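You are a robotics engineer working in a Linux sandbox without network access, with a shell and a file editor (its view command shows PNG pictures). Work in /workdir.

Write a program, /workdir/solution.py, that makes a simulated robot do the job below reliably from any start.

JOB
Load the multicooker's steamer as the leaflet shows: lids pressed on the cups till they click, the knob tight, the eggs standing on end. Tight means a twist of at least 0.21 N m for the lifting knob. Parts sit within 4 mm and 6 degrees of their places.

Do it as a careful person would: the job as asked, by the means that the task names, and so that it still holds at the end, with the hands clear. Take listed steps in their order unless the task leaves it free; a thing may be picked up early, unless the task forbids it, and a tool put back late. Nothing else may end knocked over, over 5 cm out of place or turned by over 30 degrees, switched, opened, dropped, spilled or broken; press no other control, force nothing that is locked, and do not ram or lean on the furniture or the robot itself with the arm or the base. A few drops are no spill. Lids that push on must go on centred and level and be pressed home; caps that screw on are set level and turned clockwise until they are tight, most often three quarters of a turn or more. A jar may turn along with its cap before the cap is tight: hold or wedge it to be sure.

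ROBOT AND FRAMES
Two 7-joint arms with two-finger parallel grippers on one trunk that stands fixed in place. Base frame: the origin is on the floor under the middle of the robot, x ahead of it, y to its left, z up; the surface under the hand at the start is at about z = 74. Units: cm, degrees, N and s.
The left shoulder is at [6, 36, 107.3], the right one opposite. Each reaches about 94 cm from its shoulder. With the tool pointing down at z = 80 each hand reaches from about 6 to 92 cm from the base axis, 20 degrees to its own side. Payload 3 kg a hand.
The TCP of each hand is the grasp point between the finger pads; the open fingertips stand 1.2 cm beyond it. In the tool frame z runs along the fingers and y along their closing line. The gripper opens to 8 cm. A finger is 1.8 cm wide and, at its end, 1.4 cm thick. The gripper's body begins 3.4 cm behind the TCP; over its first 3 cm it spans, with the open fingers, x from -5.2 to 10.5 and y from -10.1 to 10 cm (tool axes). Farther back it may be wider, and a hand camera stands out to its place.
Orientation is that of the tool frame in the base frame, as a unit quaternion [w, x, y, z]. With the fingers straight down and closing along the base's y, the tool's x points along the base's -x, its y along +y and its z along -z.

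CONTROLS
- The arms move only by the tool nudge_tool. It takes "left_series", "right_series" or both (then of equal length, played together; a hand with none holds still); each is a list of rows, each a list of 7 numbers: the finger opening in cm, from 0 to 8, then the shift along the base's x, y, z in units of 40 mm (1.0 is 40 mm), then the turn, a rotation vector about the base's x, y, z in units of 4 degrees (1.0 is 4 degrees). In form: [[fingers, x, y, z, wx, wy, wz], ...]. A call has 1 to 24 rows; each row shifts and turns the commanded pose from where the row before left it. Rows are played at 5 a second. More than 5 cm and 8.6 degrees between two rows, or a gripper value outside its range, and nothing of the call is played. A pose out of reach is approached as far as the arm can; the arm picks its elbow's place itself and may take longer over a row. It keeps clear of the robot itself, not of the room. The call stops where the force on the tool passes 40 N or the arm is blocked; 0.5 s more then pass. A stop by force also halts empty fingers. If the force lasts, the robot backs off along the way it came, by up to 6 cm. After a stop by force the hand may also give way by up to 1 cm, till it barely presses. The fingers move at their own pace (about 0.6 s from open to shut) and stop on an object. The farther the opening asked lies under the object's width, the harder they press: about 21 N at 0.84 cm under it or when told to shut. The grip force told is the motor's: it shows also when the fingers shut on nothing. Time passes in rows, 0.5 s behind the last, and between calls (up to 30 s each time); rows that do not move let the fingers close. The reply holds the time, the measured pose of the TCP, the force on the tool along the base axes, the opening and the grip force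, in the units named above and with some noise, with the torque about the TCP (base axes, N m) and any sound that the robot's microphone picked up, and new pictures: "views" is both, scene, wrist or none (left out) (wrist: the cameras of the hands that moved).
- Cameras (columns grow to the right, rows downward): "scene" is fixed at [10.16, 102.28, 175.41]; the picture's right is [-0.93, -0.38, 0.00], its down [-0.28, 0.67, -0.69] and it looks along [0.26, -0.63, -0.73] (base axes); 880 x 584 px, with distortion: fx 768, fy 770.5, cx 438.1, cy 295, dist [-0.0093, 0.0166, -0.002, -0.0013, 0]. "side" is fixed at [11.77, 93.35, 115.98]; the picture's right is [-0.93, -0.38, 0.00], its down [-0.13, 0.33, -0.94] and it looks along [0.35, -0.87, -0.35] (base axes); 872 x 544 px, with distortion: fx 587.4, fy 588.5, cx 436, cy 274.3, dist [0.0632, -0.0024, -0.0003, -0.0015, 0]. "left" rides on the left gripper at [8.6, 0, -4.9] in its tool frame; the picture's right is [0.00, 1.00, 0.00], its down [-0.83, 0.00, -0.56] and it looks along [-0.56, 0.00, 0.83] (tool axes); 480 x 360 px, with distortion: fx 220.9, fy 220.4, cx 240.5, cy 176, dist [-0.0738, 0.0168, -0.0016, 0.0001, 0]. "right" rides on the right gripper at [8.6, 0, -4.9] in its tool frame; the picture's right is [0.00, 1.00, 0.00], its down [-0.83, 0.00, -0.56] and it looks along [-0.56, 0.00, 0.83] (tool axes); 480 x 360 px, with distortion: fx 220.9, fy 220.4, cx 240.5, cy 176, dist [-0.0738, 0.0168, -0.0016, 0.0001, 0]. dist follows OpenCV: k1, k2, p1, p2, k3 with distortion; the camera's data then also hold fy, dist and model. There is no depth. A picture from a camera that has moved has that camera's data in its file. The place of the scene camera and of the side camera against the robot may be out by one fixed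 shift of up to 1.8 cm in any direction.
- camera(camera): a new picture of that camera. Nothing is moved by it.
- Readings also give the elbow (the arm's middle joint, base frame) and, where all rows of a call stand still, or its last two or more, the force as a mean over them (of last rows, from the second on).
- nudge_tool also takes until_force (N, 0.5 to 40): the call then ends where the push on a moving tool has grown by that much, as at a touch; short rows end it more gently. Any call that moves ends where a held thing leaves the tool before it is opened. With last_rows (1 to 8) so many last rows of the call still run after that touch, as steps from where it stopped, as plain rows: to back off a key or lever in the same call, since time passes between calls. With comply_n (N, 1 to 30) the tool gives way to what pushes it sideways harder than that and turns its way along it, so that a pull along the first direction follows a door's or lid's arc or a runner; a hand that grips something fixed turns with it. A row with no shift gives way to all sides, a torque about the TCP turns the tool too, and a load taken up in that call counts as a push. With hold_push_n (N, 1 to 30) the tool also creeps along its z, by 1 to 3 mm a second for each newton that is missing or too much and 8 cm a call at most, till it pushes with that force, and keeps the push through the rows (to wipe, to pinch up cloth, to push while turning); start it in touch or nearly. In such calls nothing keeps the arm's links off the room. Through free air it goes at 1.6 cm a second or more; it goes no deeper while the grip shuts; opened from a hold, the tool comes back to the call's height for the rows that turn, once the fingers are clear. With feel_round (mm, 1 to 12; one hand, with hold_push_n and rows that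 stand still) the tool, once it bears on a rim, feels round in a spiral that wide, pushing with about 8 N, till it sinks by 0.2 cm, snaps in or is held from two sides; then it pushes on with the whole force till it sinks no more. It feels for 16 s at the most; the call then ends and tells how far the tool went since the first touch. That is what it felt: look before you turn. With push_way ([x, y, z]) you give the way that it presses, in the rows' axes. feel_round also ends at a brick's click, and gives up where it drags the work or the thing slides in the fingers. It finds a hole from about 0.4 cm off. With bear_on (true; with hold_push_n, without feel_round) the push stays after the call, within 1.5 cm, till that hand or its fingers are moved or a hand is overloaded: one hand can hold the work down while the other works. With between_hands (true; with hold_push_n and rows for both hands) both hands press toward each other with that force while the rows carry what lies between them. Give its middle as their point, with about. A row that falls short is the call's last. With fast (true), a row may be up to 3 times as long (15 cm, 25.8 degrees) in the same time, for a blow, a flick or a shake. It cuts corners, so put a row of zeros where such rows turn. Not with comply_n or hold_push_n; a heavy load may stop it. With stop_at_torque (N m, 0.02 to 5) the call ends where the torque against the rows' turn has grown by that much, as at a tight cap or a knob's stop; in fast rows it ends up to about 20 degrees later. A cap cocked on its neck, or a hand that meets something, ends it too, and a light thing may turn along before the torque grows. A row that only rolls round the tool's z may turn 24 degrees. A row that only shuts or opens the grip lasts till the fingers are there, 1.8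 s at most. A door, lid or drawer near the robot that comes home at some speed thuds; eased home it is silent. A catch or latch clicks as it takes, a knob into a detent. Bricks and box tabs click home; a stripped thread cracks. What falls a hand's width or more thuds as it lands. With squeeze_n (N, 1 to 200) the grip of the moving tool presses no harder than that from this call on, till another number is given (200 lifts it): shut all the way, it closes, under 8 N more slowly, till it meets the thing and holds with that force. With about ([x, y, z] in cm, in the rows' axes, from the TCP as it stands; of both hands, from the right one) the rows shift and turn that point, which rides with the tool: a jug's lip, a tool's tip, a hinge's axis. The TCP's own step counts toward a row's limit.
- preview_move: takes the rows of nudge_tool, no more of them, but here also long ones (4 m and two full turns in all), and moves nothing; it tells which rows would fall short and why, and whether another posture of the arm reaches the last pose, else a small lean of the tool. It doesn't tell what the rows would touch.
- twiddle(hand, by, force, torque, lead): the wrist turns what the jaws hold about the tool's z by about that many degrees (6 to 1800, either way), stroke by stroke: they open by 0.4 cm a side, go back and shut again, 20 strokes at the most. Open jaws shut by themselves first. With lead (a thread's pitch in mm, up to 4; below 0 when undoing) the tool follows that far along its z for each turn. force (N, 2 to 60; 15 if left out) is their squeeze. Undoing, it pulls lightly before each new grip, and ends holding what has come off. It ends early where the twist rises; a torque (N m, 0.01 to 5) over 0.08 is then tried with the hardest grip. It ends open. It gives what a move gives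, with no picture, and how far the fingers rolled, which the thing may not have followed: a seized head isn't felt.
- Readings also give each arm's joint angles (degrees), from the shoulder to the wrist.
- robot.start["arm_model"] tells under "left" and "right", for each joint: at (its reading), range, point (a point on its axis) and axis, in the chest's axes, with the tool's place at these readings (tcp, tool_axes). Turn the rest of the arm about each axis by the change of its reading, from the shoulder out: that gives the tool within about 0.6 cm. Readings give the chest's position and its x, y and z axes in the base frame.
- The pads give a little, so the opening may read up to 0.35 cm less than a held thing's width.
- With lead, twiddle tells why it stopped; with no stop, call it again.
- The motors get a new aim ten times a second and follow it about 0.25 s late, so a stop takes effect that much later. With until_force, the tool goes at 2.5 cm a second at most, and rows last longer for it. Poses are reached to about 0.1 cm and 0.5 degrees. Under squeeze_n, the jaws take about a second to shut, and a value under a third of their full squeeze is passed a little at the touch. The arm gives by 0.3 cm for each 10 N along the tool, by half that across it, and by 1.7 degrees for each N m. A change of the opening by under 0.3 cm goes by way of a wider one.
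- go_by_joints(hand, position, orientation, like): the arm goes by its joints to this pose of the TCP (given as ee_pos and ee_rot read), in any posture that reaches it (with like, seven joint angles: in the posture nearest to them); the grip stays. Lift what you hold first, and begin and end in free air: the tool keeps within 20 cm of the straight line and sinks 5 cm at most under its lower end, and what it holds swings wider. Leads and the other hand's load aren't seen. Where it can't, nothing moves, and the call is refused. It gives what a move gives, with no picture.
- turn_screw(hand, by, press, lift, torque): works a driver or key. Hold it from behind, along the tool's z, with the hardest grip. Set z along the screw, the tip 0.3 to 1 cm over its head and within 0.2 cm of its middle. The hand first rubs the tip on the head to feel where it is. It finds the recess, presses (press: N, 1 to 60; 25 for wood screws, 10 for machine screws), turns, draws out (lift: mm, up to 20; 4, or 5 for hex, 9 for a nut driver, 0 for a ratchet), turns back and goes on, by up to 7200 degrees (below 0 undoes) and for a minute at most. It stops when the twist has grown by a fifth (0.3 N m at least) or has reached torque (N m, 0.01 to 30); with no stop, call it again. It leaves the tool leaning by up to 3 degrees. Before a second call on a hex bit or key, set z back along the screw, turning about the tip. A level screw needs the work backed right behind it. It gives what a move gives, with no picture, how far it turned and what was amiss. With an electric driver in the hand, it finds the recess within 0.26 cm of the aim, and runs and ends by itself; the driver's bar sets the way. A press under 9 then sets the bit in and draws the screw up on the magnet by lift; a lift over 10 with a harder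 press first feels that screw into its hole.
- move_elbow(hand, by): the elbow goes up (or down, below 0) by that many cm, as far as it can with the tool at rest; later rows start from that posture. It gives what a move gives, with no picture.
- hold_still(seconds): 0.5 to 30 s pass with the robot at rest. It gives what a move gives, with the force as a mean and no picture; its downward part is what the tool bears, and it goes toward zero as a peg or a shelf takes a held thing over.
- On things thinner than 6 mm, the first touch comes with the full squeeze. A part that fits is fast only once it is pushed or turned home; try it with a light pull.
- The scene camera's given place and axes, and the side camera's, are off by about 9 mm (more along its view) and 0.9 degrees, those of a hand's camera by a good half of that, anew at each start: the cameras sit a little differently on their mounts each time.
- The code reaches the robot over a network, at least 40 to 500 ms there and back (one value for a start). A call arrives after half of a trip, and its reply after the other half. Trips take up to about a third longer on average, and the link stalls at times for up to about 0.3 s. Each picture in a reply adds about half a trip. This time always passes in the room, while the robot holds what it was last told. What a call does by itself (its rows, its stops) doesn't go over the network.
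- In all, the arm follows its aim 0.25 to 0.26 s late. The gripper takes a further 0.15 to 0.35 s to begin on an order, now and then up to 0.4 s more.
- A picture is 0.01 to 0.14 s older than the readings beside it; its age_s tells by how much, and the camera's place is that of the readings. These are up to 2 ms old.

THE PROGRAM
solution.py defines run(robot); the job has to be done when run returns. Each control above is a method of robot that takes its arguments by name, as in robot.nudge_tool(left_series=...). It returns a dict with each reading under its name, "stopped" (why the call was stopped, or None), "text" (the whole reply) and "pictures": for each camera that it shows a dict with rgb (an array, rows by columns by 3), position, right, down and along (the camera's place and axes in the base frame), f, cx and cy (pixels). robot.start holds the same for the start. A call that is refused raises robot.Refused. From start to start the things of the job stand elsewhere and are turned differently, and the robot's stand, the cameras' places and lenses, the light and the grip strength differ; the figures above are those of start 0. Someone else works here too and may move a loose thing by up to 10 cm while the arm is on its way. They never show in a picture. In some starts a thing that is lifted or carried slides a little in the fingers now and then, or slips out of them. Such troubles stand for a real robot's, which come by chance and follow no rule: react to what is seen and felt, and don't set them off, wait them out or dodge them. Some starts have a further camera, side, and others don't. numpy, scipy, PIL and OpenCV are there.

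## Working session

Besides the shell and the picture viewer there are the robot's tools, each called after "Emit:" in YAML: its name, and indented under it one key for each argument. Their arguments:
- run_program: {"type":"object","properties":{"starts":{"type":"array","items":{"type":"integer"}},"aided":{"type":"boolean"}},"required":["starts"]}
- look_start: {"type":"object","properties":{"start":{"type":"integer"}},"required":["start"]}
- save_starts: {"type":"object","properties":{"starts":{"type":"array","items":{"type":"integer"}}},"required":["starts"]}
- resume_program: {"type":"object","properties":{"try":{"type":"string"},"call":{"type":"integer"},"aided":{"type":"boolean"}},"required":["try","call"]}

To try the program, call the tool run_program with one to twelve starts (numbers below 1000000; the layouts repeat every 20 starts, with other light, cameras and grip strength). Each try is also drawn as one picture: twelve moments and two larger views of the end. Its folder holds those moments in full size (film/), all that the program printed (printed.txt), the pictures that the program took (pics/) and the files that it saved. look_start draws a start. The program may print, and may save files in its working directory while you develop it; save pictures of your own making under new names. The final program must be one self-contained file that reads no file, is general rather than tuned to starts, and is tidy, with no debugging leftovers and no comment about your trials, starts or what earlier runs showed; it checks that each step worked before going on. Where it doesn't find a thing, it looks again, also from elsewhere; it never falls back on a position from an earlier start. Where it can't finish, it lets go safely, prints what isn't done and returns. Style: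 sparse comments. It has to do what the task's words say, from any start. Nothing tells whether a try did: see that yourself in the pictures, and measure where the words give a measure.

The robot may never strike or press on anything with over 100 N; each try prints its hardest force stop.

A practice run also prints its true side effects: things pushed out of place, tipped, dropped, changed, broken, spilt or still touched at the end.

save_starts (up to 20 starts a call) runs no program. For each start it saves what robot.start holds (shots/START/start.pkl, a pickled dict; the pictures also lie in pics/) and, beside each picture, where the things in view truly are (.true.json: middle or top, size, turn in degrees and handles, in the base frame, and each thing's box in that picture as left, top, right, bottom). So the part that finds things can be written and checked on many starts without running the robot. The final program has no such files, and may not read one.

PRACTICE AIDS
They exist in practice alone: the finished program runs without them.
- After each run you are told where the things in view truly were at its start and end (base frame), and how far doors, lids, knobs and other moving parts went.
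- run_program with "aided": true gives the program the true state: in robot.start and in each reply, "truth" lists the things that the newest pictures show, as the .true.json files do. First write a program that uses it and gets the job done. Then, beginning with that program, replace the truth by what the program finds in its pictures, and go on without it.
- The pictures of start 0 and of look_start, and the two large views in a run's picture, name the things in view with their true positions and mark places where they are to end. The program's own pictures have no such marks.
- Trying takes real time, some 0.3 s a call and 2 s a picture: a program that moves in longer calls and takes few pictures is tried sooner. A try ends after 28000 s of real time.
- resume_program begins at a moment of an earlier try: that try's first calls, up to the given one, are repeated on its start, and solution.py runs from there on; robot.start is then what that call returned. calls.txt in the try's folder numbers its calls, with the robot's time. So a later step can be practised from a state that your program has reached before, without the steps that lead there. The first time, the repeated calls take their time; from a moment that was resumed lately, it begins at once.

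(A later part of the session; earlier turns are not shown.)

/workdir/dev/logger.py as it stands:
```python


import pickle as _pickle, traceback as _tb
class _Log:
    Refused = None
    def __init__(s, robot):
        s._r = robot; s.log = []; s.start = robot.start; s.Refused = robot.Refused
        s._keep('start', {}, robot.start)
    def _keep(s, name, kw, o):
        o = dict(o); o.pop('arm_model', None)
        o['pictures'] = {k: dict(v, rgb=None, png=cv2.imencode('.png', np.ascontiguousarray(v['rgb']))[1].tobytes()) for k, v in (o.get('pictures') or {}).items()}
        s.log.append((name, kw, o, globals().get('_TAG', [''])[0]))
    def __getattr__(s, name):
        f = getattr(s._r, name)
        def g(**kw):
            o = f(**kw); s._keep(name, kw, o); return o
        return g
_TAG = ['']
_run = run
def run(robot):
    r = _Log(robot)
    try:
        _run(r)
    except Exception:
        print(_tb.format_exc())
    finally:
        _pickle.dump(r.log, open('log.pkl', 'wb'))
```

```bash
cd /workdir && wc -l src/*.py && cat build.sh && ls && ls runs 2>/dev/null | tail -30
```

```text
   55 src/a_head.py
  431 src/b_vision.py
  200 src/c_motion.py
  688 src/d_job.py
 1374 total
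#!/bin/sh
cd /workdir
cat src/[a-d]_*.py > final.py
if [ "$1" = final ]; then cp final.py solution.py; else cat final.py dev/logger.py dev/trace.py > solution.py; fi
python3 -m py_compile solution.py && wc -l final.py
__pycache__
build.sh
data
dev
final.py
pics
runs
shots
solution.py
src
start0
summ.py
view
007_start0
008_start0
009_start0
010_start0
011_start0
012_start0
013_start0
013_start1
013_start2
013_start3
013_start4
013_start5
013_start6
013_start7
013_start8
013_start9
014_start10
014_start12
014_start13
014_start15
014_start17
014_start31
015_start2
016_start2
017_start2
018_start2
019_start0
019_start1
019_start10
019_start12
```

```bash
cd /workdir && cat src/a_head.py src/b_vision.py
```

```text
"""Loads the two-tier steamer: cups, lids, sleeve, rack, knob, eggs. Lengths in cm, angles in degrees."""
from collections import namedtuple
from functools import cached_property
from itertools import product

import cv2
import numpy as np
from scipy import ndimage
from scipy.optimize import least_squares
from scipy.spatial.transform import Rotation

UP = np.array([0., 0., 1.])


def unit(v):
    return v / (np.linalg.norm(v, axis=-1, keepdims=True) + 1e-12)


def norm(v):
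    return float(np.linalg.norm(v))


def wrap(angle, period=360):
    return (angle + period / 2) % period - period / 2


def bearing(v):
    return float(np.degrees(np.arctan2(v[1], v[0])))


def polar(radius, angle, z=0.):
    a = np.radians(angle)
    return np.stack(np.broadcast_arrays(radius * np.cos(a), radius * np.sin(a), z), -1)


def turn(vector):
    return Rotation.from_rotvec(np.radians(vector)).as_matrix()


def turn_of(R):
    return np.degrees(Rotation.from_matrix(R).as_rotvec())


def spin(yaw):
    return turn(UP * yaw)


def tool(yaw, pitch=0.):
    """Fingers down; a positive pitch points them back under the camera."""
    return spin(yaw) @ turn([0, pitch, 0]) @ np.diag([-1., 1., -1.])


def yaw_of(R):
    return bearing(R[:, 1]) - 90


# ---------------------------------------------------------------- the parts

SEATS = polar(5.6, 45 + 90 * np.arange(4), .4)
DOTS = (SEATS[:, None] + np.vstack([[0, 0, 0], polar(1.4, 45 * np.arange(8))])).reshape(-1, 3)
HOLES = polar(6.2, 60 * np.arange(6))
EGG_RADII, EGG_MIDDLE = np.array([2.2, 2.2, 2.85]), np.array([0, 0, 2.85])
SYMMETRY = {'base': 90, 'rack': 60}

# Stacked cylinders (radius, from, to), measured from the foot.
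SOLIDS = {
    'base': [(9.2, 0, 1.6), (.65, 1.6, 10.2), (.25, 10.2, 11.4)],
    'cup': [(2.65, 0, 4.2)],
    'lid': [(2.33, 0, .5), (2.75, .5, .8), (.8, .8, 2.3)],
    'sleeve': [(1.25, 0, 6.8)],
    'rack': [(9., 0, .4), (1.4, .4, 2.)],
    'knob': [(.87, 0, 2.8), (1.55, 2.8, 4.1), (1.3, 4.1, 4.4)],
    'egg': [(1.2, 0, 5.7), (1.65, .45, 5.25), (2., .95, 4.75), (2.2, 1.65, 4.05)],
    'cell': [(3.4, 0, 2.1)],
}
# Circular edges (x, y, z, radius, face); face is 1 on a top, -1 on a bottom, 0 on a wall.
RINGS = {
    'base': [(0, 0, 1.6, 9.2, 1)] + [(x, y, 1.6, 2.75, 1) for x, y, _ in SEATS],
    'cup': [(0, 0, 4.18, 2.65, 1), (0, 0, 4.16, 2.34, 1), (0, 0, 3.44, 2.64, 0), (0, 0, .29, 2.62, -1)],
    'lid': [(0, 0, .78, 2.75, 1), (0, 0, .5, 2.75, -1), (0, 0, 2.3, .76, 1)],
    'sleeve': [(0, 0, 6.8, 1.25, 1), (0, 0, 6.8, .85, 1), (0, 0, 0, 1.25, -1)],
    'rack': [(0, 0, .4, 9., 1), (0, 0, 2., 1.42, 1)] + [(x, y, .4, 1.78, 1) for x, y, _ in HOLES],
    'knob': [(0, 0, 4.4, 1.3, 1), (0, 0, 2.85, 1.56, -1), (0, 0, 1.15, .78, 0), (0, 0, 0, .87, -1)],
}
SIDES = {
    'base': [(.65, 1.6, 10.2)],
    'cup': [(2.62, .5, 4.2)],
    'lid': [(.82, .9, 2.2)],
    'sleeve': [(1.25, 0, 6.8)],
    'rack': [],
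    'knob': [(.8, 1.1, 2.3), (1.55, 2.85, 4.1)],
}
# Redness and blueness against the table's, and their spread.
TINTS = {
    'base': (-.16, .17, .1), 'rack': (-.16, .17, .1), 'knob': (-.16, .17, .1), 'sleeve': (-.14, .15, .1),
    'cup': (.11, -.29, .11), 'lid': (-.8, .13, .3), 'egg': (.11, -.13, .07),
    'tray': (-.3, .27, .07), 'leaflet': (-.16, .15, .08),
}
# Where that colour shows: a circle's radius and height.
SWATCHES = {'base': (8.8, 1.6), 'rack': (3.2, .4), 'cup': (.8, 3.7), 'lid': (1.9, .8), 'sleeve': (.5, 3.4),
            'knob': (.7, 3.4), 'egg': (1., 2.85)}


class Thing:
    def __init__(self, kind, p, R=np.eye(3), load=()):
        self.kind, self.p, self.R, self.load = kind, np.array(p, float), R, list(load)
        self.score = 0.

    def world(self, local):
        return self.p + np.asarray(local, float) @ self.R.T

    def local(self, points):
        return (points - self.p) @ self.R

    def carrying(self, other):
        """Takes a thing from this one's frame to the robot's."""
        return Thing(other.kind, self.world(other.p), self.R @ other.R)

    def relative(self, other):
        return Thing(other.kind, self.local(other.p), self.R.T @ other.R)

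    def parts(self):
        return [Thing(self.kind, self.p, self.R)] + [self.carrying(thing) for thing in self.load]

    @property
    def height(self):
        return max(top for _, _, top in SOLIDS[self.kind])

    @property
    def radius(self):
        return max(r for r, _, _ in SOLIDS[self.kind])

    @property
    def middle(self):
        return self.world(UP * self.height / 2)

    @property
    def tilt(self):
        return float(np.degrees(np.arccos(np.clip(self.R[2, 2], -1, 1))))

    def moved(self, shift, rotation=(0, 0, 0)):
        Q = turn(rotation)
        return Thing(self.kind, self.middle + shift + Q @ (self.p - self.middle), Q @ self.R, self.load)

    def swatch(self):
        radius, z = SWATCHES[self.kind]
        return self.world(polar(radius, np.arange(0, 360, 45), z))

    def own_edges(self, eye, spacing):
        e = self.local(eye)
        if self.kind == 'egg':
            e = (e - EGG_MIDDLE) / EGG_RADII
            a = unit(np.cross(e, [.31, .95, .03]))
            b = unit(np.cross(e, a))
            c = polar(1, np.linspace(0, 360, int(15 / spacing), endpoint=False))
            P = e / (e @ e) + np.sqrt(max(1 - 1 / (e @ e), 0)) * (c[:, :1] * a + c[:, 1:2] * b)
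            T = c[:, :1] * b - c[:, 1:2] * a
            return self.world(P * EGG_RADII + EGG_MIDDLE), unit(T * EGG_RADII) @ self.R.T
        P, T = [], []
        for x, y, z, r, face in RINGS[self.kind]:
            out = polar(1, np.linspace(0, 360, max(6, int(6.3 * r / spacing)), endpoint=False))
            out = out[(out @ (e - [x, y, z]) > r) | (face * (e[2] - z) > 0)]
            P.append(out * r + [x, y, z])
            T.append(np.cross(UP, out))
        for r, low, high in SIDES[self.kind]:
            if norm(e[:2]) > 1.5 * r:
                z = np.arange(low + spacing / 2, high, spacing)
                for sign in (-1, 1):
                    P.append(polar(r, bearing(e) + sign * np.degrees(np.arccos(r / norm(e[:2]))), z))
                    T.append(np.tile(UP, (len(z), 1)))
        return self.world(np.vstack(P)), np.vstack(T) @ self.R.T

    def outline(self, eye, spacing, others=()):
        """Points and tangents of the edges in sight from eye."""
        parts, found = self.parts(), []
        for part in parts:
            P, T = part.own_edges(eye, spacing)
            seen = np.ones(len(P), bool) if part.kind == 'egg' else ~part.hides(P, eye, -.15)
            for other in parts + list(others):
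                if other is not part:
                    seen &= ~other.hides(P, eye, -.02)
            found.append((P[seen], T[seen]))
        return tuple(np.vstack(a) for a in zip(*found))

    def hides(self, points, eye, margin):
        a = self.local(points)
        d = self.local(eye) - a
        dd, ad = (d[:, :2] ** 2).sum(1) + 1e-9, (a[:, :2] * d[:, :2]).sum(1)
        hidden = np.zeros(len(a), bool)
        for r, low, high in SOLIDS[self.kind]:
            root = np.sqrt(np.maximum(ad ** 2 - dd * ((a[:, :2] ** 2).sum(1) - (r + margin) ** 2), 0))
            slab = (np.array([[low - margin], [high + margin]]) - a[:, 2]) / (d[:, 2] + 1e-9)
            enter = np.maximum(np.maximum((-ad - root) / dd, slab.min(0)), 0)
            hidden |= np.minimum(np.minimum((-ad + root) / dd, slab.max(0)), 1) > enter + 1e-6
        return hidden

    def columns(self):
        """Upright cylinders (x, y, radius, top) that cover the thing."""
        lean, found = np.sin(np.radians(self.tilt)), []
        for r, low, high in SOLIDS[self.kind]:
            for z in np.linspace(high, low, 1 + int(2 * (high - low) * lean)):
                x, y, level = self.world(UP * z)
                found.append((x, y, max(r, .7), level + r * lean))
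        return np.array(found)

    def skin(self):
        return self.world(np.vstack([polar(r, np.linspace(0, 360, 8 + int(5 * r)), z)
                                     for r, low, high in SOLIDS[self.kind] for z in (low, high)]))


# ---------------------------------------------------------------- seeing

CAMERA_AT = np.array([8.6, 0, -4.86])
CAMERA_AXES = Rotation.from_matrix([[0, -.8263, -.5632], [1, 0, 0], [0, -.5632, .8263]]).as_matrix()


def grid(xs, ys, zs):
    return np.stack(np.meshgrid(xs, ys, zs, indexing='ij'), -1).reshape(-1, 3).astype(float)


def sample(image, uv):
    flat = np.ascontiguousarray(uv, np.float32).reshape(len(uv), -1, 2)
    return cv2.remap(image, flat, None, cv2.INTER_LINEAR).reshape(uv.shape[:-1] + image.shape[2:])


class View:
    """A wrist picture. mount: the camera's shift and turn on its holder; wood: the table's colour in it."""

    def __init__(self, reply, side, mount, wood):
        picture = reply['pictures'][side]
        self.reply, self.side, self.wood, self.likenesses = reply, side, wood, {}
        self.focal = np.float32([picture['f'], picture.get('fy', picture['f'])])
        self.centre = np.float32([picture['cx'], picture['cy']])
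        self.dist = [float(k) for k in picture.get('dist', np.zeros(5))]
        axes = Rotation.from_matrix(np.array([picture[k] for k in ('right', 'down', 'along')]).T).as_matrix()
        self.tool = Thing('tool', reply[side + '_ee_pos'], axes @ CAMERA_AXES.T)
        self.eye, self.R = self.tool.world(CAMERA_AT) + axes @ mount[:3], axes @ turn(mount[3:])

    def project(self, points):
        q = (points - self.eye.astype(points.dtype)) @ self.R.astype(points.dtype)
        depth = np.maximum(q[..., 2], .4 * np.hypot(q[..., 0], q[..., 1]) + .01)
        x, y = q[..., 0] / depth, q[..., 1] / depth
        k1, k2, p1, p2, k3 = self.dist
        rr = x * x + y * y
        gain = 1 + rr * (k1 + rr * (k2 + rr * k3)) + 2 * (p1 * y + p2 * x)
        return np.stack([x * gain + p2 * rr, y * gain + p1 * rr], -1) * self.focal + self.centre

    def pixel(self, point):
        return norm(point - self.eye) / float(self.focal[0])

    @cached_property
    def rgb(self):
        return self.reply['pictures'][self.side]['rgb'].astype(np.float32)

    @cached_property
    def clear(self):
        """1 where neither the border nor a finger is in the way."""
        mask = np.zeros(self.rgb.shape[:2], np.float32)
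        mask[3:-8, 3:-3] = 1
        half = self.reply[self.side + '_finger_gap'] / 2
        for sign in (-1, 1):
            cuts = [grid((-x, x), (sign * (half + inner), sign * (half + outer)), [z]) for x, inner, outer, z in
                    ((1, -.1, 1.5, 1.25), (1.1, -.1, 1.7, -.7), (1.2, .6, 2.8, -2.4), (1.3, .2, 2.9, -3.6))]
            for a, b in zip(cuts, cuts[1:]):
                uv = self.project(self.tool.world(np.vstack([a, b])))
                cv2.fillConvexPoly(mask, cv2.convexHull(uv.round().astype(np.int32)), 0)
        return mask

    @cached_property
    def colour(self):
        """Log brightness, redness and blueness."""
        light = np.log(cv2.GaussianBlur(self.rgb, (0, 0), .7) + 6).mean(2)
        r, g, b = np.log(cv2.GaussianBlur(self.rgb, (0, 0), 1) + 25).transpose(2, 0, 1)
        return np.dstack([light, r - g, b - g])

    @cached_property
    def edges(self):
        """Edge direction as a doubled angle, scaled by how distinct the edge is, and the clear mask."""
        image = self.colour * np.float32([1, 2, 2])
        gx, gy = (cv2.Sobel(image, -1, a, 1 - a, scale=1 / 8) for a in (1, 0))
        power = (gx * gx + gy * gy).sum(2) + .05 ** 2
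        field = np.dstack([(gx * gx - gy * gy).sum(2) / power, 2 * (gx * gy).sum(2) / power, np.ones_like(power)])
        return field * self.clear[..., None]

    def likeness(self, kind):
        """How much each pixel has the kind's colour, and the clear mask."""
        if kind not in self.likenesses:
            light, red, blue = (self.colour - self.wood).transpose(2, 0, 1)
            u, v, spread = TINTS[kind]
            like = np.exp(-.5 * ((red - u) ** 2 + (blue - v) ** 2) / spread ** 2)
            if kind in ('sleeve', 'knob'):
                like = np.maximum(like * np.clip(1.5 - 3 * light, 0, 1), np.clip(-1 - 2 * light, 0, 1))
            self.likenesses[kind] = np.dstack([like * self.clear, self.clear]).astype(np.float32)
        return self.likenesses[kind]

    def contour(self, thing, others=(), spacing=None):
        """The thing's edge points in sight, with their pixels and the edge normals there."""
        P, T = thing.outline(self.eye, spacing or max(2.5 * self.pixel(thing.middle), thing.radius / 25), others)
        uv = self.project(P)
        return P, uv, unit(self.project(P + .01 * T) - uv)[:, ::-1] * [1, -1]


def doubled(n):
    return np.stack([n[:, 0] ** 2 - n[:, 1] ** 2, 2 * n[:, 0] * n[:, 1]], -1)


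def tint(kind, views, points):
    """How much the points of each row have the kind's colour."""
    total = sum(sample(view.likeness(kind), view.project(points)).mean(1) for view in views)
    return total[:, 0] / np.maximum(total[:, 1], .3)


def agreement(thing, views, others=()):
    """How well the pictures show the thing's edges: near 0 for nothing, near 1 for all."""
    total = count = whole = 0
    for view in views:
        P, uv, n = view.contour(thing, others)
        if len(P):
            e = sample(view.edges, uv)
            total, count, whole = total + (e[:, :2] * doubled(n)).sum(), count + e[:, 2].sum(), max(whole, len(P))
    return float(total / max(count + .1 * whole, .5 * whole, 1))


def scan(template, views, centre, span, count):
    """The best places for a thing of this height and attitude within span of centre."""
    low, high, side, z = centre[:2] - span, centre[:2] + span, 24, template.middle[2]
    step = 1.8 * min(view.pixel(np.r_[centre[:2], z]) for view in views)
    step = min(step, .32)
    xs, ys = (a + step * np.arange(side * int((b - a) / step / side + 1)) for a, b in zip(low, high))
    score = np.zeros((len(xs), len(ys)))
    offsets = grid(*[(np.arange(side) - (side - 1) / 2) * step] * 2, [0]).astype(np.float32)
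    fields = [cv2.GaussianBlur(view.edges, (0, 0), .8) for view in views]
    for i in range(0, len(xs), side):
        for j in range(0, len(ys), side):
            here = template.moved(np.array([xs[i:i + side].mean(), ys[j:j + side].mean(), z]) - template.middle)
            colour = tint(here.kind, views, offsets[:, None] + here.swatch().astype(np.float32))
            likely = np.nonzero(colour > .25)[0]
            if not len(likely):
                continue
            total, seen = np.zeros((2, side * side))
            for view, field in zip(views, fields):
                if sample(view.clear, view.project(here.middle + offsets[::25])).any() or here.radius > 5:
                    P, _, n = view.contour(here, spacing=.2 + here.radius / 7)
                    e = sample(field, view.project(offsets[likely, None] + P.astype(np.float32)))
                    total[likely] += (e[..., :2] * doubled(n)).sum(2).mean(1)
                    seen[likely] += e[..., 2].mean(1)
            block = total / np.maximum(seen + .3, 1) * np.minimum(2 * colour, 1)
            score[i:i + side, j:j + side] = block.reshape(side, side)
    i, j = np.nonzero((score == ndimage.maximum_filter(score, int(2.5 / step) | 1)) & (score > .08))
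    best = np.argsort(-score[i, j])[:count]
    return [template.moved(np.array([xs[i[k]], ys[j[k]], z]) - template.middle) for k in best]


def edge_offsets(view, uv, n, reach):
    """For each pixel the distance along n to the most likely edge, and a weight."""
    t = np.arange(-reach - 2, reach + 2.01, .25)
    path = uv[:, None] + t[None, :, None] * n[:, None]
    along = n[:, None, ::-1] * [1, -1]
    profile = sum(sample(view.rgb, path + k * along) for k in (-1, 0, 1)) / 3
    slope = np.linalg.norm(ndimage.gaussian_filter1d(profile, 2.4, axis=1, order=1), axis=2) * 4
    contrast = slope / (ndimage.gaussian_filter1d(profile.mean(2), 4, axis=1) + 10)
    peak = np.zeros(slope.shape, bool)
    peak[:, 1:-1] = (slope[:, 1:-1] > slope[:, :-2]) & (slope[:, 1:-1] >= slope[:, 2:])
    strength = contrast ** 2 / (contrast ** 2 + .12 ** 2)
    merit = peak * (np.abs(t) <= reach) * strength * np.exp(-.5 * (t / reach) ** 2)
    rows, k = np.arange(len(uv)), merit.argmax(1).clip(1, len(t) - 2)
    a, b, c = (slope[rows, k + d] for d in (-1, 0, 1))
    offset = t[k] + .125 * np.clip((c - a) / np.maximum(2 * b - a - c, 1e-6), -1, 1)
    return offset, (merit[rows, k] > 0) * strength[rows, k] * (sample(view.clear, path[:, 8:-8:4]).min(1) > .99)


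def fit(thing, views, slack, others=(), frame=np.eye(3), reaches=(3, 2, 1.5, 1.5)):
    """Lays the thing's edges on the pictures'. slack: how far it may be off, along and about frame's axes."""
    slack, x, now = np.array(slack, float), np.zeros(6), thing
    for reach in reaches:
        rows, misses, weights = [np.zeros((0, 6))], [[]], [[]]
        for view in views:
            P, uv, n = view.contour(now, others)
            if len(P):
                offset, weight = edge_offsets(view, uv, n, reach)
                pull = np.stack([((view.project(P + .01 * axis) - uv) * n).sum(1) / .01 for axis in frame.T], 1)
                rows.append(np.c_[pull, np.radians(np.cross((P - now.middle) @ frame, pull))] * slack)
                misses.append(offset)
                weights.append(weight / 4)
        J, miss, weight = np.vstack(rows), np.concatenate(misses), np.concatenate(weights)
        step = np.zeros(6)
        for width in np.geomspace(reach, .6, 6):
            w = weight / (1 + ((miss - J @ step) / width) ** 2)
            step = np.linalg.solve(J.T @ (J * w[:, None]) + np.eye(6), J.T @ (miss * w) - x)
        x += step
        now = thing.moved(frame @ (x * slack)[:3], frame @ (x * slack)[3:])
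    now.score = agreement(now, views, others)
    return now


def best_of(things, views, others=()):
    return max(things, key=lambda thing: agreement(thing, views, others))


def flat_map(kind, views, z):
    """The kind's colour on a level plane, one cell a centimetre from x = 10, y = -80."""
    points = grid(np.arange(10, 121), np.arange(-80, 81), [z])
    return tint(kind, views, points[:, None]).reshape(111, 161).astype(np.float32)


def find_patch(image, yaws, inside, outside):
    """Place and yaw at which a flat map is high on the points inside and low on those outside."""
    best = (.15, None, None)
    for yaw in yaws:
        kernel = np.zeros((61, 61), np.float32)
        for points, sign in ((inside, 1), (outside, -1)):
            i, j, _ = ((points @ spin(yaw).T).round().astype(int) + 30).T
            np.add.at(kernel, (i, j), sign / len(points))
        score = cv2.filter2D(image, -1, kernel, borderType=cv2.BORDER_CONSTANT)
        i, j = np.unravel_index(score.argmax(), score.shape)
        if score[i, j] > best[0]:
            best = (score[i, j], np.array([i + 10., j - 80., 0]), yaw)
    return best[1:]


def find_tray(views, table):
    area = grid(np.arange(-12.25, 12.3, .5), np.arange(-8.75, 8.8, .5), [0])
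    within = (np.abs(area[:, :2]) < [10.3, 6.9]).all(1)
    p, yaw = find_patch(flat_map('tray', views, table + 2), range(0, 180, 3), area[within], area[~within])
    return None if p is None else Thing('tray', p + UP * table, spin(yaw))


def find_leaflet(views, table):
    area = grid(np.arange(-2.75, 3, .5), np.arange(-23.75, 24, .5), [0])
    within = (area[:, 0] >= 0) & (np.abs(area[:, 1]) < 21)
    p, yaw = find_patch(flat_map('leaflet', views, table + .7), range(-60, 61, 2), area[within], area[~within])
    return None if p is None else Thing('leaflet', p + UP * table, spin(yaw))


def dark_dots(view, size):
    light = view.colour[..., 0]
    blob = cv2.GaussianBlur(light, (0, 0), 1.2 * size) - cv2.GaussianBlur(light, (0, 0), .55 * size)
    y, x = np.nonzero((blob == ndimage.maximum_filter(blob, 5)) & (blob > .07) & (view.clear > 0))

    def top(a, b, c):
        return (c - a) / (2 * np.maximum(2 * b - a - c, 1e-6))
    return np.c_[x + top(blob[y, x - 1], blob[y, x], blob[y, x + 1]),
                 y + top(blob[y - 1, x], blob[y, x], blob[y + 1, x])]


def pair_dots(expected, seen, search, tolerance):
    offsets = seen[None] - expected[:, None]
    shifts = np.vstack([[0, 0], offsets[np.linalg.norm(offsets, axis=2) < search]])
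    apart = max((np.linalg.norm(offsets - shift, axis=2) for shift in shifts),
                key=lambda d: np.clip(1 - (d.min(1) / tolerance) ** 2, 0, 1).sum())
    near = apart.min(1) < tolerance
    return near, seen[apart.argmin(1)[near]]


def calibrate(views, base, base_slack):
    """The camera's mounting error and the base's pose, from the drain holes. Also tells whether they fit."""
    def unpack(x):
        return [View(v.reply, v.side, x[:6], v.wood) for v in views], base.moved(x[6:9], UP * x[9])

    def misses(x):
        cameras, at = unpack(x)
        return np.concatenate([(camera.project(at.world(DOTS[near])) - seen).ravel()
                               for camera, (near, seen) in zip(cameras, pairs)] + [.2 * x / slack])

    slack, x = np.r_[[.5] * 3, [.6] * 3, np.array([1, 1, 1, 3]) * base_slack], np.zeros(10)
    dots = [np.vstack([[-99, -99], dark_dots(view, .28 / view.pixel(base.p))]) for view in views]
    for search, tolerance in ((28, 3.5), (12, 2.5), (0, 1.5), (0, 1)):
        cameras, at = unpack(x)
        pairs = [pair_dots(c.project(at.world(DOTS)), d, search, tolerance) for c, d in zip(cameras, dots)]
        x = least_squares(misses, x, loss='cauchy', f_scale=tolerance / 3).x
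    good = np.median([near.sum() for near, _ in pairs]) >= 16 and np.median(np.abs(misses(x))) < .25
    return x[:6], unpack(x)[1], good


def hexagon_agreement(base, views):
    """How well the post shows a hexagon with a corner on the base's x axis."""
    corners = polar(.69, 60 * np.arange(7), 10.1)
    along = np.repeat(np.diff(corners, axis=0), 5, 0)
    P = base.world(np.repeat(corners[:6], 5, 0) + along * np.tile(np.linspace(.15, .85, 5), 6)[:, None])
    total = 0
    for view in views:
        uv = view.project(P)
        n = unit(view.project(P + .01 * along @ base.R.T) - uv)[:, ::-1] * [1, -1]
        total += (sample(view.edges, uv)[:, :2] * doubled(n)).sum(1).mean()
    return total
```

```bash
cd /workdir && cat src/c_motion.py
```

```text
# ---------------------------------------------------------------- moving

class Mishap(Exception):
    """A step went wrong and may be tried again."""


def pose(p, R):
    return Thing('tool', p, R)


def raised(at, height):
    return Thing(at.kind, at.p + UP * height, at.R, at.load)


def angle_between(a, b):
    return norm(turn_of(a.R @ b.R.T))


def block(xs, ys, behind):
    points = grid(*[np.linspace(a, b, 2 + int(b - a)) for a, b in (xs, ys, behind)])
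    shell = ((points == points.min(0)) | (points == points.max(0)))[:, :2].any(1) | (points[:, 2] == behind[0])
    return np.unique(points[shell], axis=0) * [1, 1, -1]


HOUSING = np.vstack([block((-2.9, 2.9), (-10.1, 10.1), (3.4, 3.4)), block((-2.9, 2.9), (-10.1, 10.1), (7, 7))[::3],
                     block((-5.3, -2.7), (-1.6, 1.6), (4.5, 7)), block((7.3, 10.7), (-1.7, 1.7), (4.9, 7.5)),
                     *[polar(5.5, np.arange(0, 360, 20), -behind) for behind in (11, 16, 22)]])


def gripper(opening, held=None):
    """Points on the surface of the hand and of what it holds, in the tool frame."""
    fingers = [grid(np.array([-1, 0, 1]) * np.interp(h, [.5, 2.3], [.9, 1.1]),
                    np.outer([-1, 1], opening / 2 + np.array([0, .5, 1]) * np.interp(h, [.5, 2.3], [1.4, 2.6])), [-h])
               for h in np.linspace(-1.25, 3, 8)]
    return np.vstack(fingers + [HOUSING] + ([held.skin()] if held else []))


def columns_near(points, columns):
    nearest = np.clip(columns[:, :2], points[:, :2].min(0), points[:, :2].max(0))
    return columns[np.abs(columns[:, :2] - nearest).max(1) < columns[:, 2] + 3]


def offsets_to(points, columns):
    """Each point's distance from each column's wall, and its height over the column's top."""
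    aside = np.hypot(points[:, :1] - columns[:, 0], points[:, 1:2] - columns[:, 1]) - columns[:, 2]
    return aside, points[:, 2:] - columns[:, 3]


def clearances(points, columns):
    """The points' distance, up to 3, from each obstacle. columns: x, y, radius, top and the obstacle's number."""
    gaps, near = np.full(int(columns[-1, 4]) + 1, 3.), columns_near(points, columns)
    aside, above = offsets_to(points[points[:, 2] < near[:, 3].max(initial=0) + 3], near)
    np.minimum.at(gaps, near[:, 4].astype(int), np.hypot(np.maximum(aside, 0), np.maximum(above, 0)).min(0, initial=3))
    return gaps


class Hand:
    def __init__(self, robot, side):
        self.robot, self.side, self.sign = robot, side, 1 if side == 'left' else -1
        self.shoulder = np.array([6., 36. * self.sign, 107.3])
        self.opening, self.sounds = 8., ''
        self.held = self.dropped = None
        self.mount, self.wood = np.zeros(6), np.zeros(3, np.float32)
        self.read(robot.start)

    def read(self, reply):
        w, x, y, z = reply[self.side + '_ee_rot']
        self.at = pose(reply[self.side + '_ee_pos'], Rotation.from_quat([x, y, z, w]).as_matrix())
        self.gap, self.reply = reply[self.side + '_finger_gap'], reply
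        self.sounds += str(reply.get('heard') or '')

    def call(self, control, **arguments):
        """Returns why the call was stopped, if it was."""
        try:
            self.read(getattr(self.robot, control)(**arguments))
        except self.robot.Refused as refusal:
            raise Mishap('a move was refused (%s)' % refusal)
        stop = self.reply['stopped'] or ''
        if self.held and ('left the tool' in stop or self.gap < GRIPS[self.held.kind].width * .6):
            self.dropped, self.held = self.load(), None
            raise Mishap('the %s slipped out of the fingers' % self.dropped.kind)
        return stop

    def load(self):
        return self.at.carrying(self.held)

    def heading(self, at):
        """The tool's yaw, counted so that the wrist's stop is never crossed."""
        middle = bearing(at.p - self.shoulder) - 45 * self.sign
        return middle + wrap(yaw_of(at.R) - middle)

    def strain(self, at):
        """How awkward a pose is for the arm; infinite out of reach."""
        wrist = at.local(self.shoulder) + [0, 0, 20.7]
        span = np.hypot(wrist[2], norm(wrist[:2]) - 8.8)
        twist = (self.heading(at) - bearing(at.p - self.shoulder)) * self.sign
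        if not (19.5 < span < 71 and -140 < twist < 100):
            return np.inf
        across = max(-self.sign * at.p[1], 0)
        return (max(span - 66, 27 - span, 0) / 3) ** 2 + ((twist + 10) / 90) ** 2 + (across / 20) ** 2

    def between(self, a, b, fractions):
        """Poses on the way from a to b; the way bends round the shoulder."""
        first, last = self.heading(a), self.heading(b)
        lean = spin(-first) @ a.R
        change = turn_of(spin(-last) @ b.R @ lean.T)
        nearest = min(norm((a.p - self.shoulder)[:2]), norm((b.p - self.shoulder)[:2]), 34)
        poses = []
        for t in fractions:
            p = a.p + t * (b.p - a.p)
            out = (p - self.shoulder) * [1, 1, 0]
            poses.append(pose(p + unit(out) * max(nearest - norm(out), 0),
                              spin(first + t * (last - first)) @ turn(t * change) @ lean))
        return poses

    def eased(self, a, b):
        t = np.linspace(0, 1, 21)
        rows = np.array(self.rows(self.between(a, b, t), a))
        time = np.cumsum(np.maximum(np.linalg.norm(rows[:, 1:4], axis=1), np.linalg.norm(rows[:, 4:], axis=1) / 1.85))
        s = np.linspace(0, 1, 3 + int(1.5 * time[-1]))[1:]
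        return self.between(a, b, np.interp(s * s * (3 - 2 * s) * time[-1], time, t)) if time[-1] > .005 else []

    def rows(self, poses, start=None):
        return [[float(x) for x in (self.opening, *(b.p - a.p) / 4, *turn_of(b.R @ a.R.T) / 4)]
                for a, b in zip([start or self.at] + poses, poses)]

    def follow(self, poses, **options):
        """Plays the poses, one a row; tells whether it got through without a stop."""
        rows = self.rows(poses)
        return not any(self.call('nudge_tool', **{self.side + '_series': rows[k:k + 24]}, **options)
                       for k in range(0, len(rows), 24))

    def rest(self, rows, **options):
        self.follow([self.at] * rows, **options)

    def look(self):
        self.rest(1, views='wrist')
        return View(self.reply, self.side, self.mount, self.wood)

    def move(self, *stops):
        poses = [p for a, b in zip((self.at,) + stops, stops) for p in self.eased(a, b)]
        if poses and not self.follow(poses + [stops[-1]]):
            raise Mishap('the %s arm was stopped on its way' % self.side)

    def settle(self, target, within):
        for _ in range(4):
            if norm((target.p - self.at.p) * [1, 1, .5]) < within and angle_between(target, self.at) < 8 * within:
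                break
            self.move(target)

    def reaches(self, *stops):
        fractions = np.linspace(0, 1, 1 + 24 // len(stops))[1:]
        poses = [p for a, b in zip((self.at,) + stops, stops) for p in self.between(a, b, fractions)]
        try:
            return 'fall short' not in self.robot.preview_move(**{self.side + '_series': self.rows(poses)})['text']
        except self.robot.Refused:
            return True

    def creep(self, target, force, step):
        """Goes straight to target until the push grows by force; tells whether it got there."""
        count = 1 + int(norm(target.p - self.at.p) / step + angle_between(target, self.at) / 4)
        return self.follow(self.between(self.at, target, np.arange(1, count + 1) / count), until_force=force)

    def lower(self, target, force, step, enough=.15):
        """Creeps down to target, past mere grazes; tells how far over it the tool ends."""
        for attempt in range(5):
            before = self.at.p[2]
            arrived = self.creep(target, force, step)
            if arrived or self.at.p[2] - target.p[2] < enough or (attempt and before - self.at.p[2] < .15):
                break
            step = min(step, .15)
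        return self.at.p[2] - target.p[2]

    def nestle(self, floor):
        """Pushes down lightly and gives way sideways, till the held part has centred itself."""
        for attempt in range(4):
            before = self.at.p[2]
            self.rest(8, hold_push_n=4, comply_n=1, push_way=[0, 0, -1])
            if before - self.at.p[2] < .1 or self.at.p[2] < floor:
                break

    def feel_round(self):
        self.rest(3, hold_push_n=8, feel_round=3, push_way=[0, 0, -1])

    def set_fingers(self, opening, squeeze=200):
        self.opening = opening
        self.rest(2, squeeze_n=squeeze)

    def twiddle(self, angle, calls, **options):
        """Turns a screw cap till something stops it, and unwinds the open hand afterwards."""
        start = self.at
        any(self.call('twiddle', hand=self.side, by=angle, force=15, lead=float(np.sign(angle)), **options)
            for _ in range(calls))
        self.opening = max(self.gap, 4.8)
        self.rest(1)
        q = self.reply[self.side + '_joint angles']
        rough = self.sign * (q[6] - q[0] - q[2])
        back = self.heading(start) - rough - wrap(yaw_of(self.at.R) - rough)
        self.follow([pose(self.at.p, spin(a) @ self.at.R) for a in np.linspace(0, back, 2 + int(abs(back) / 8))])
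```

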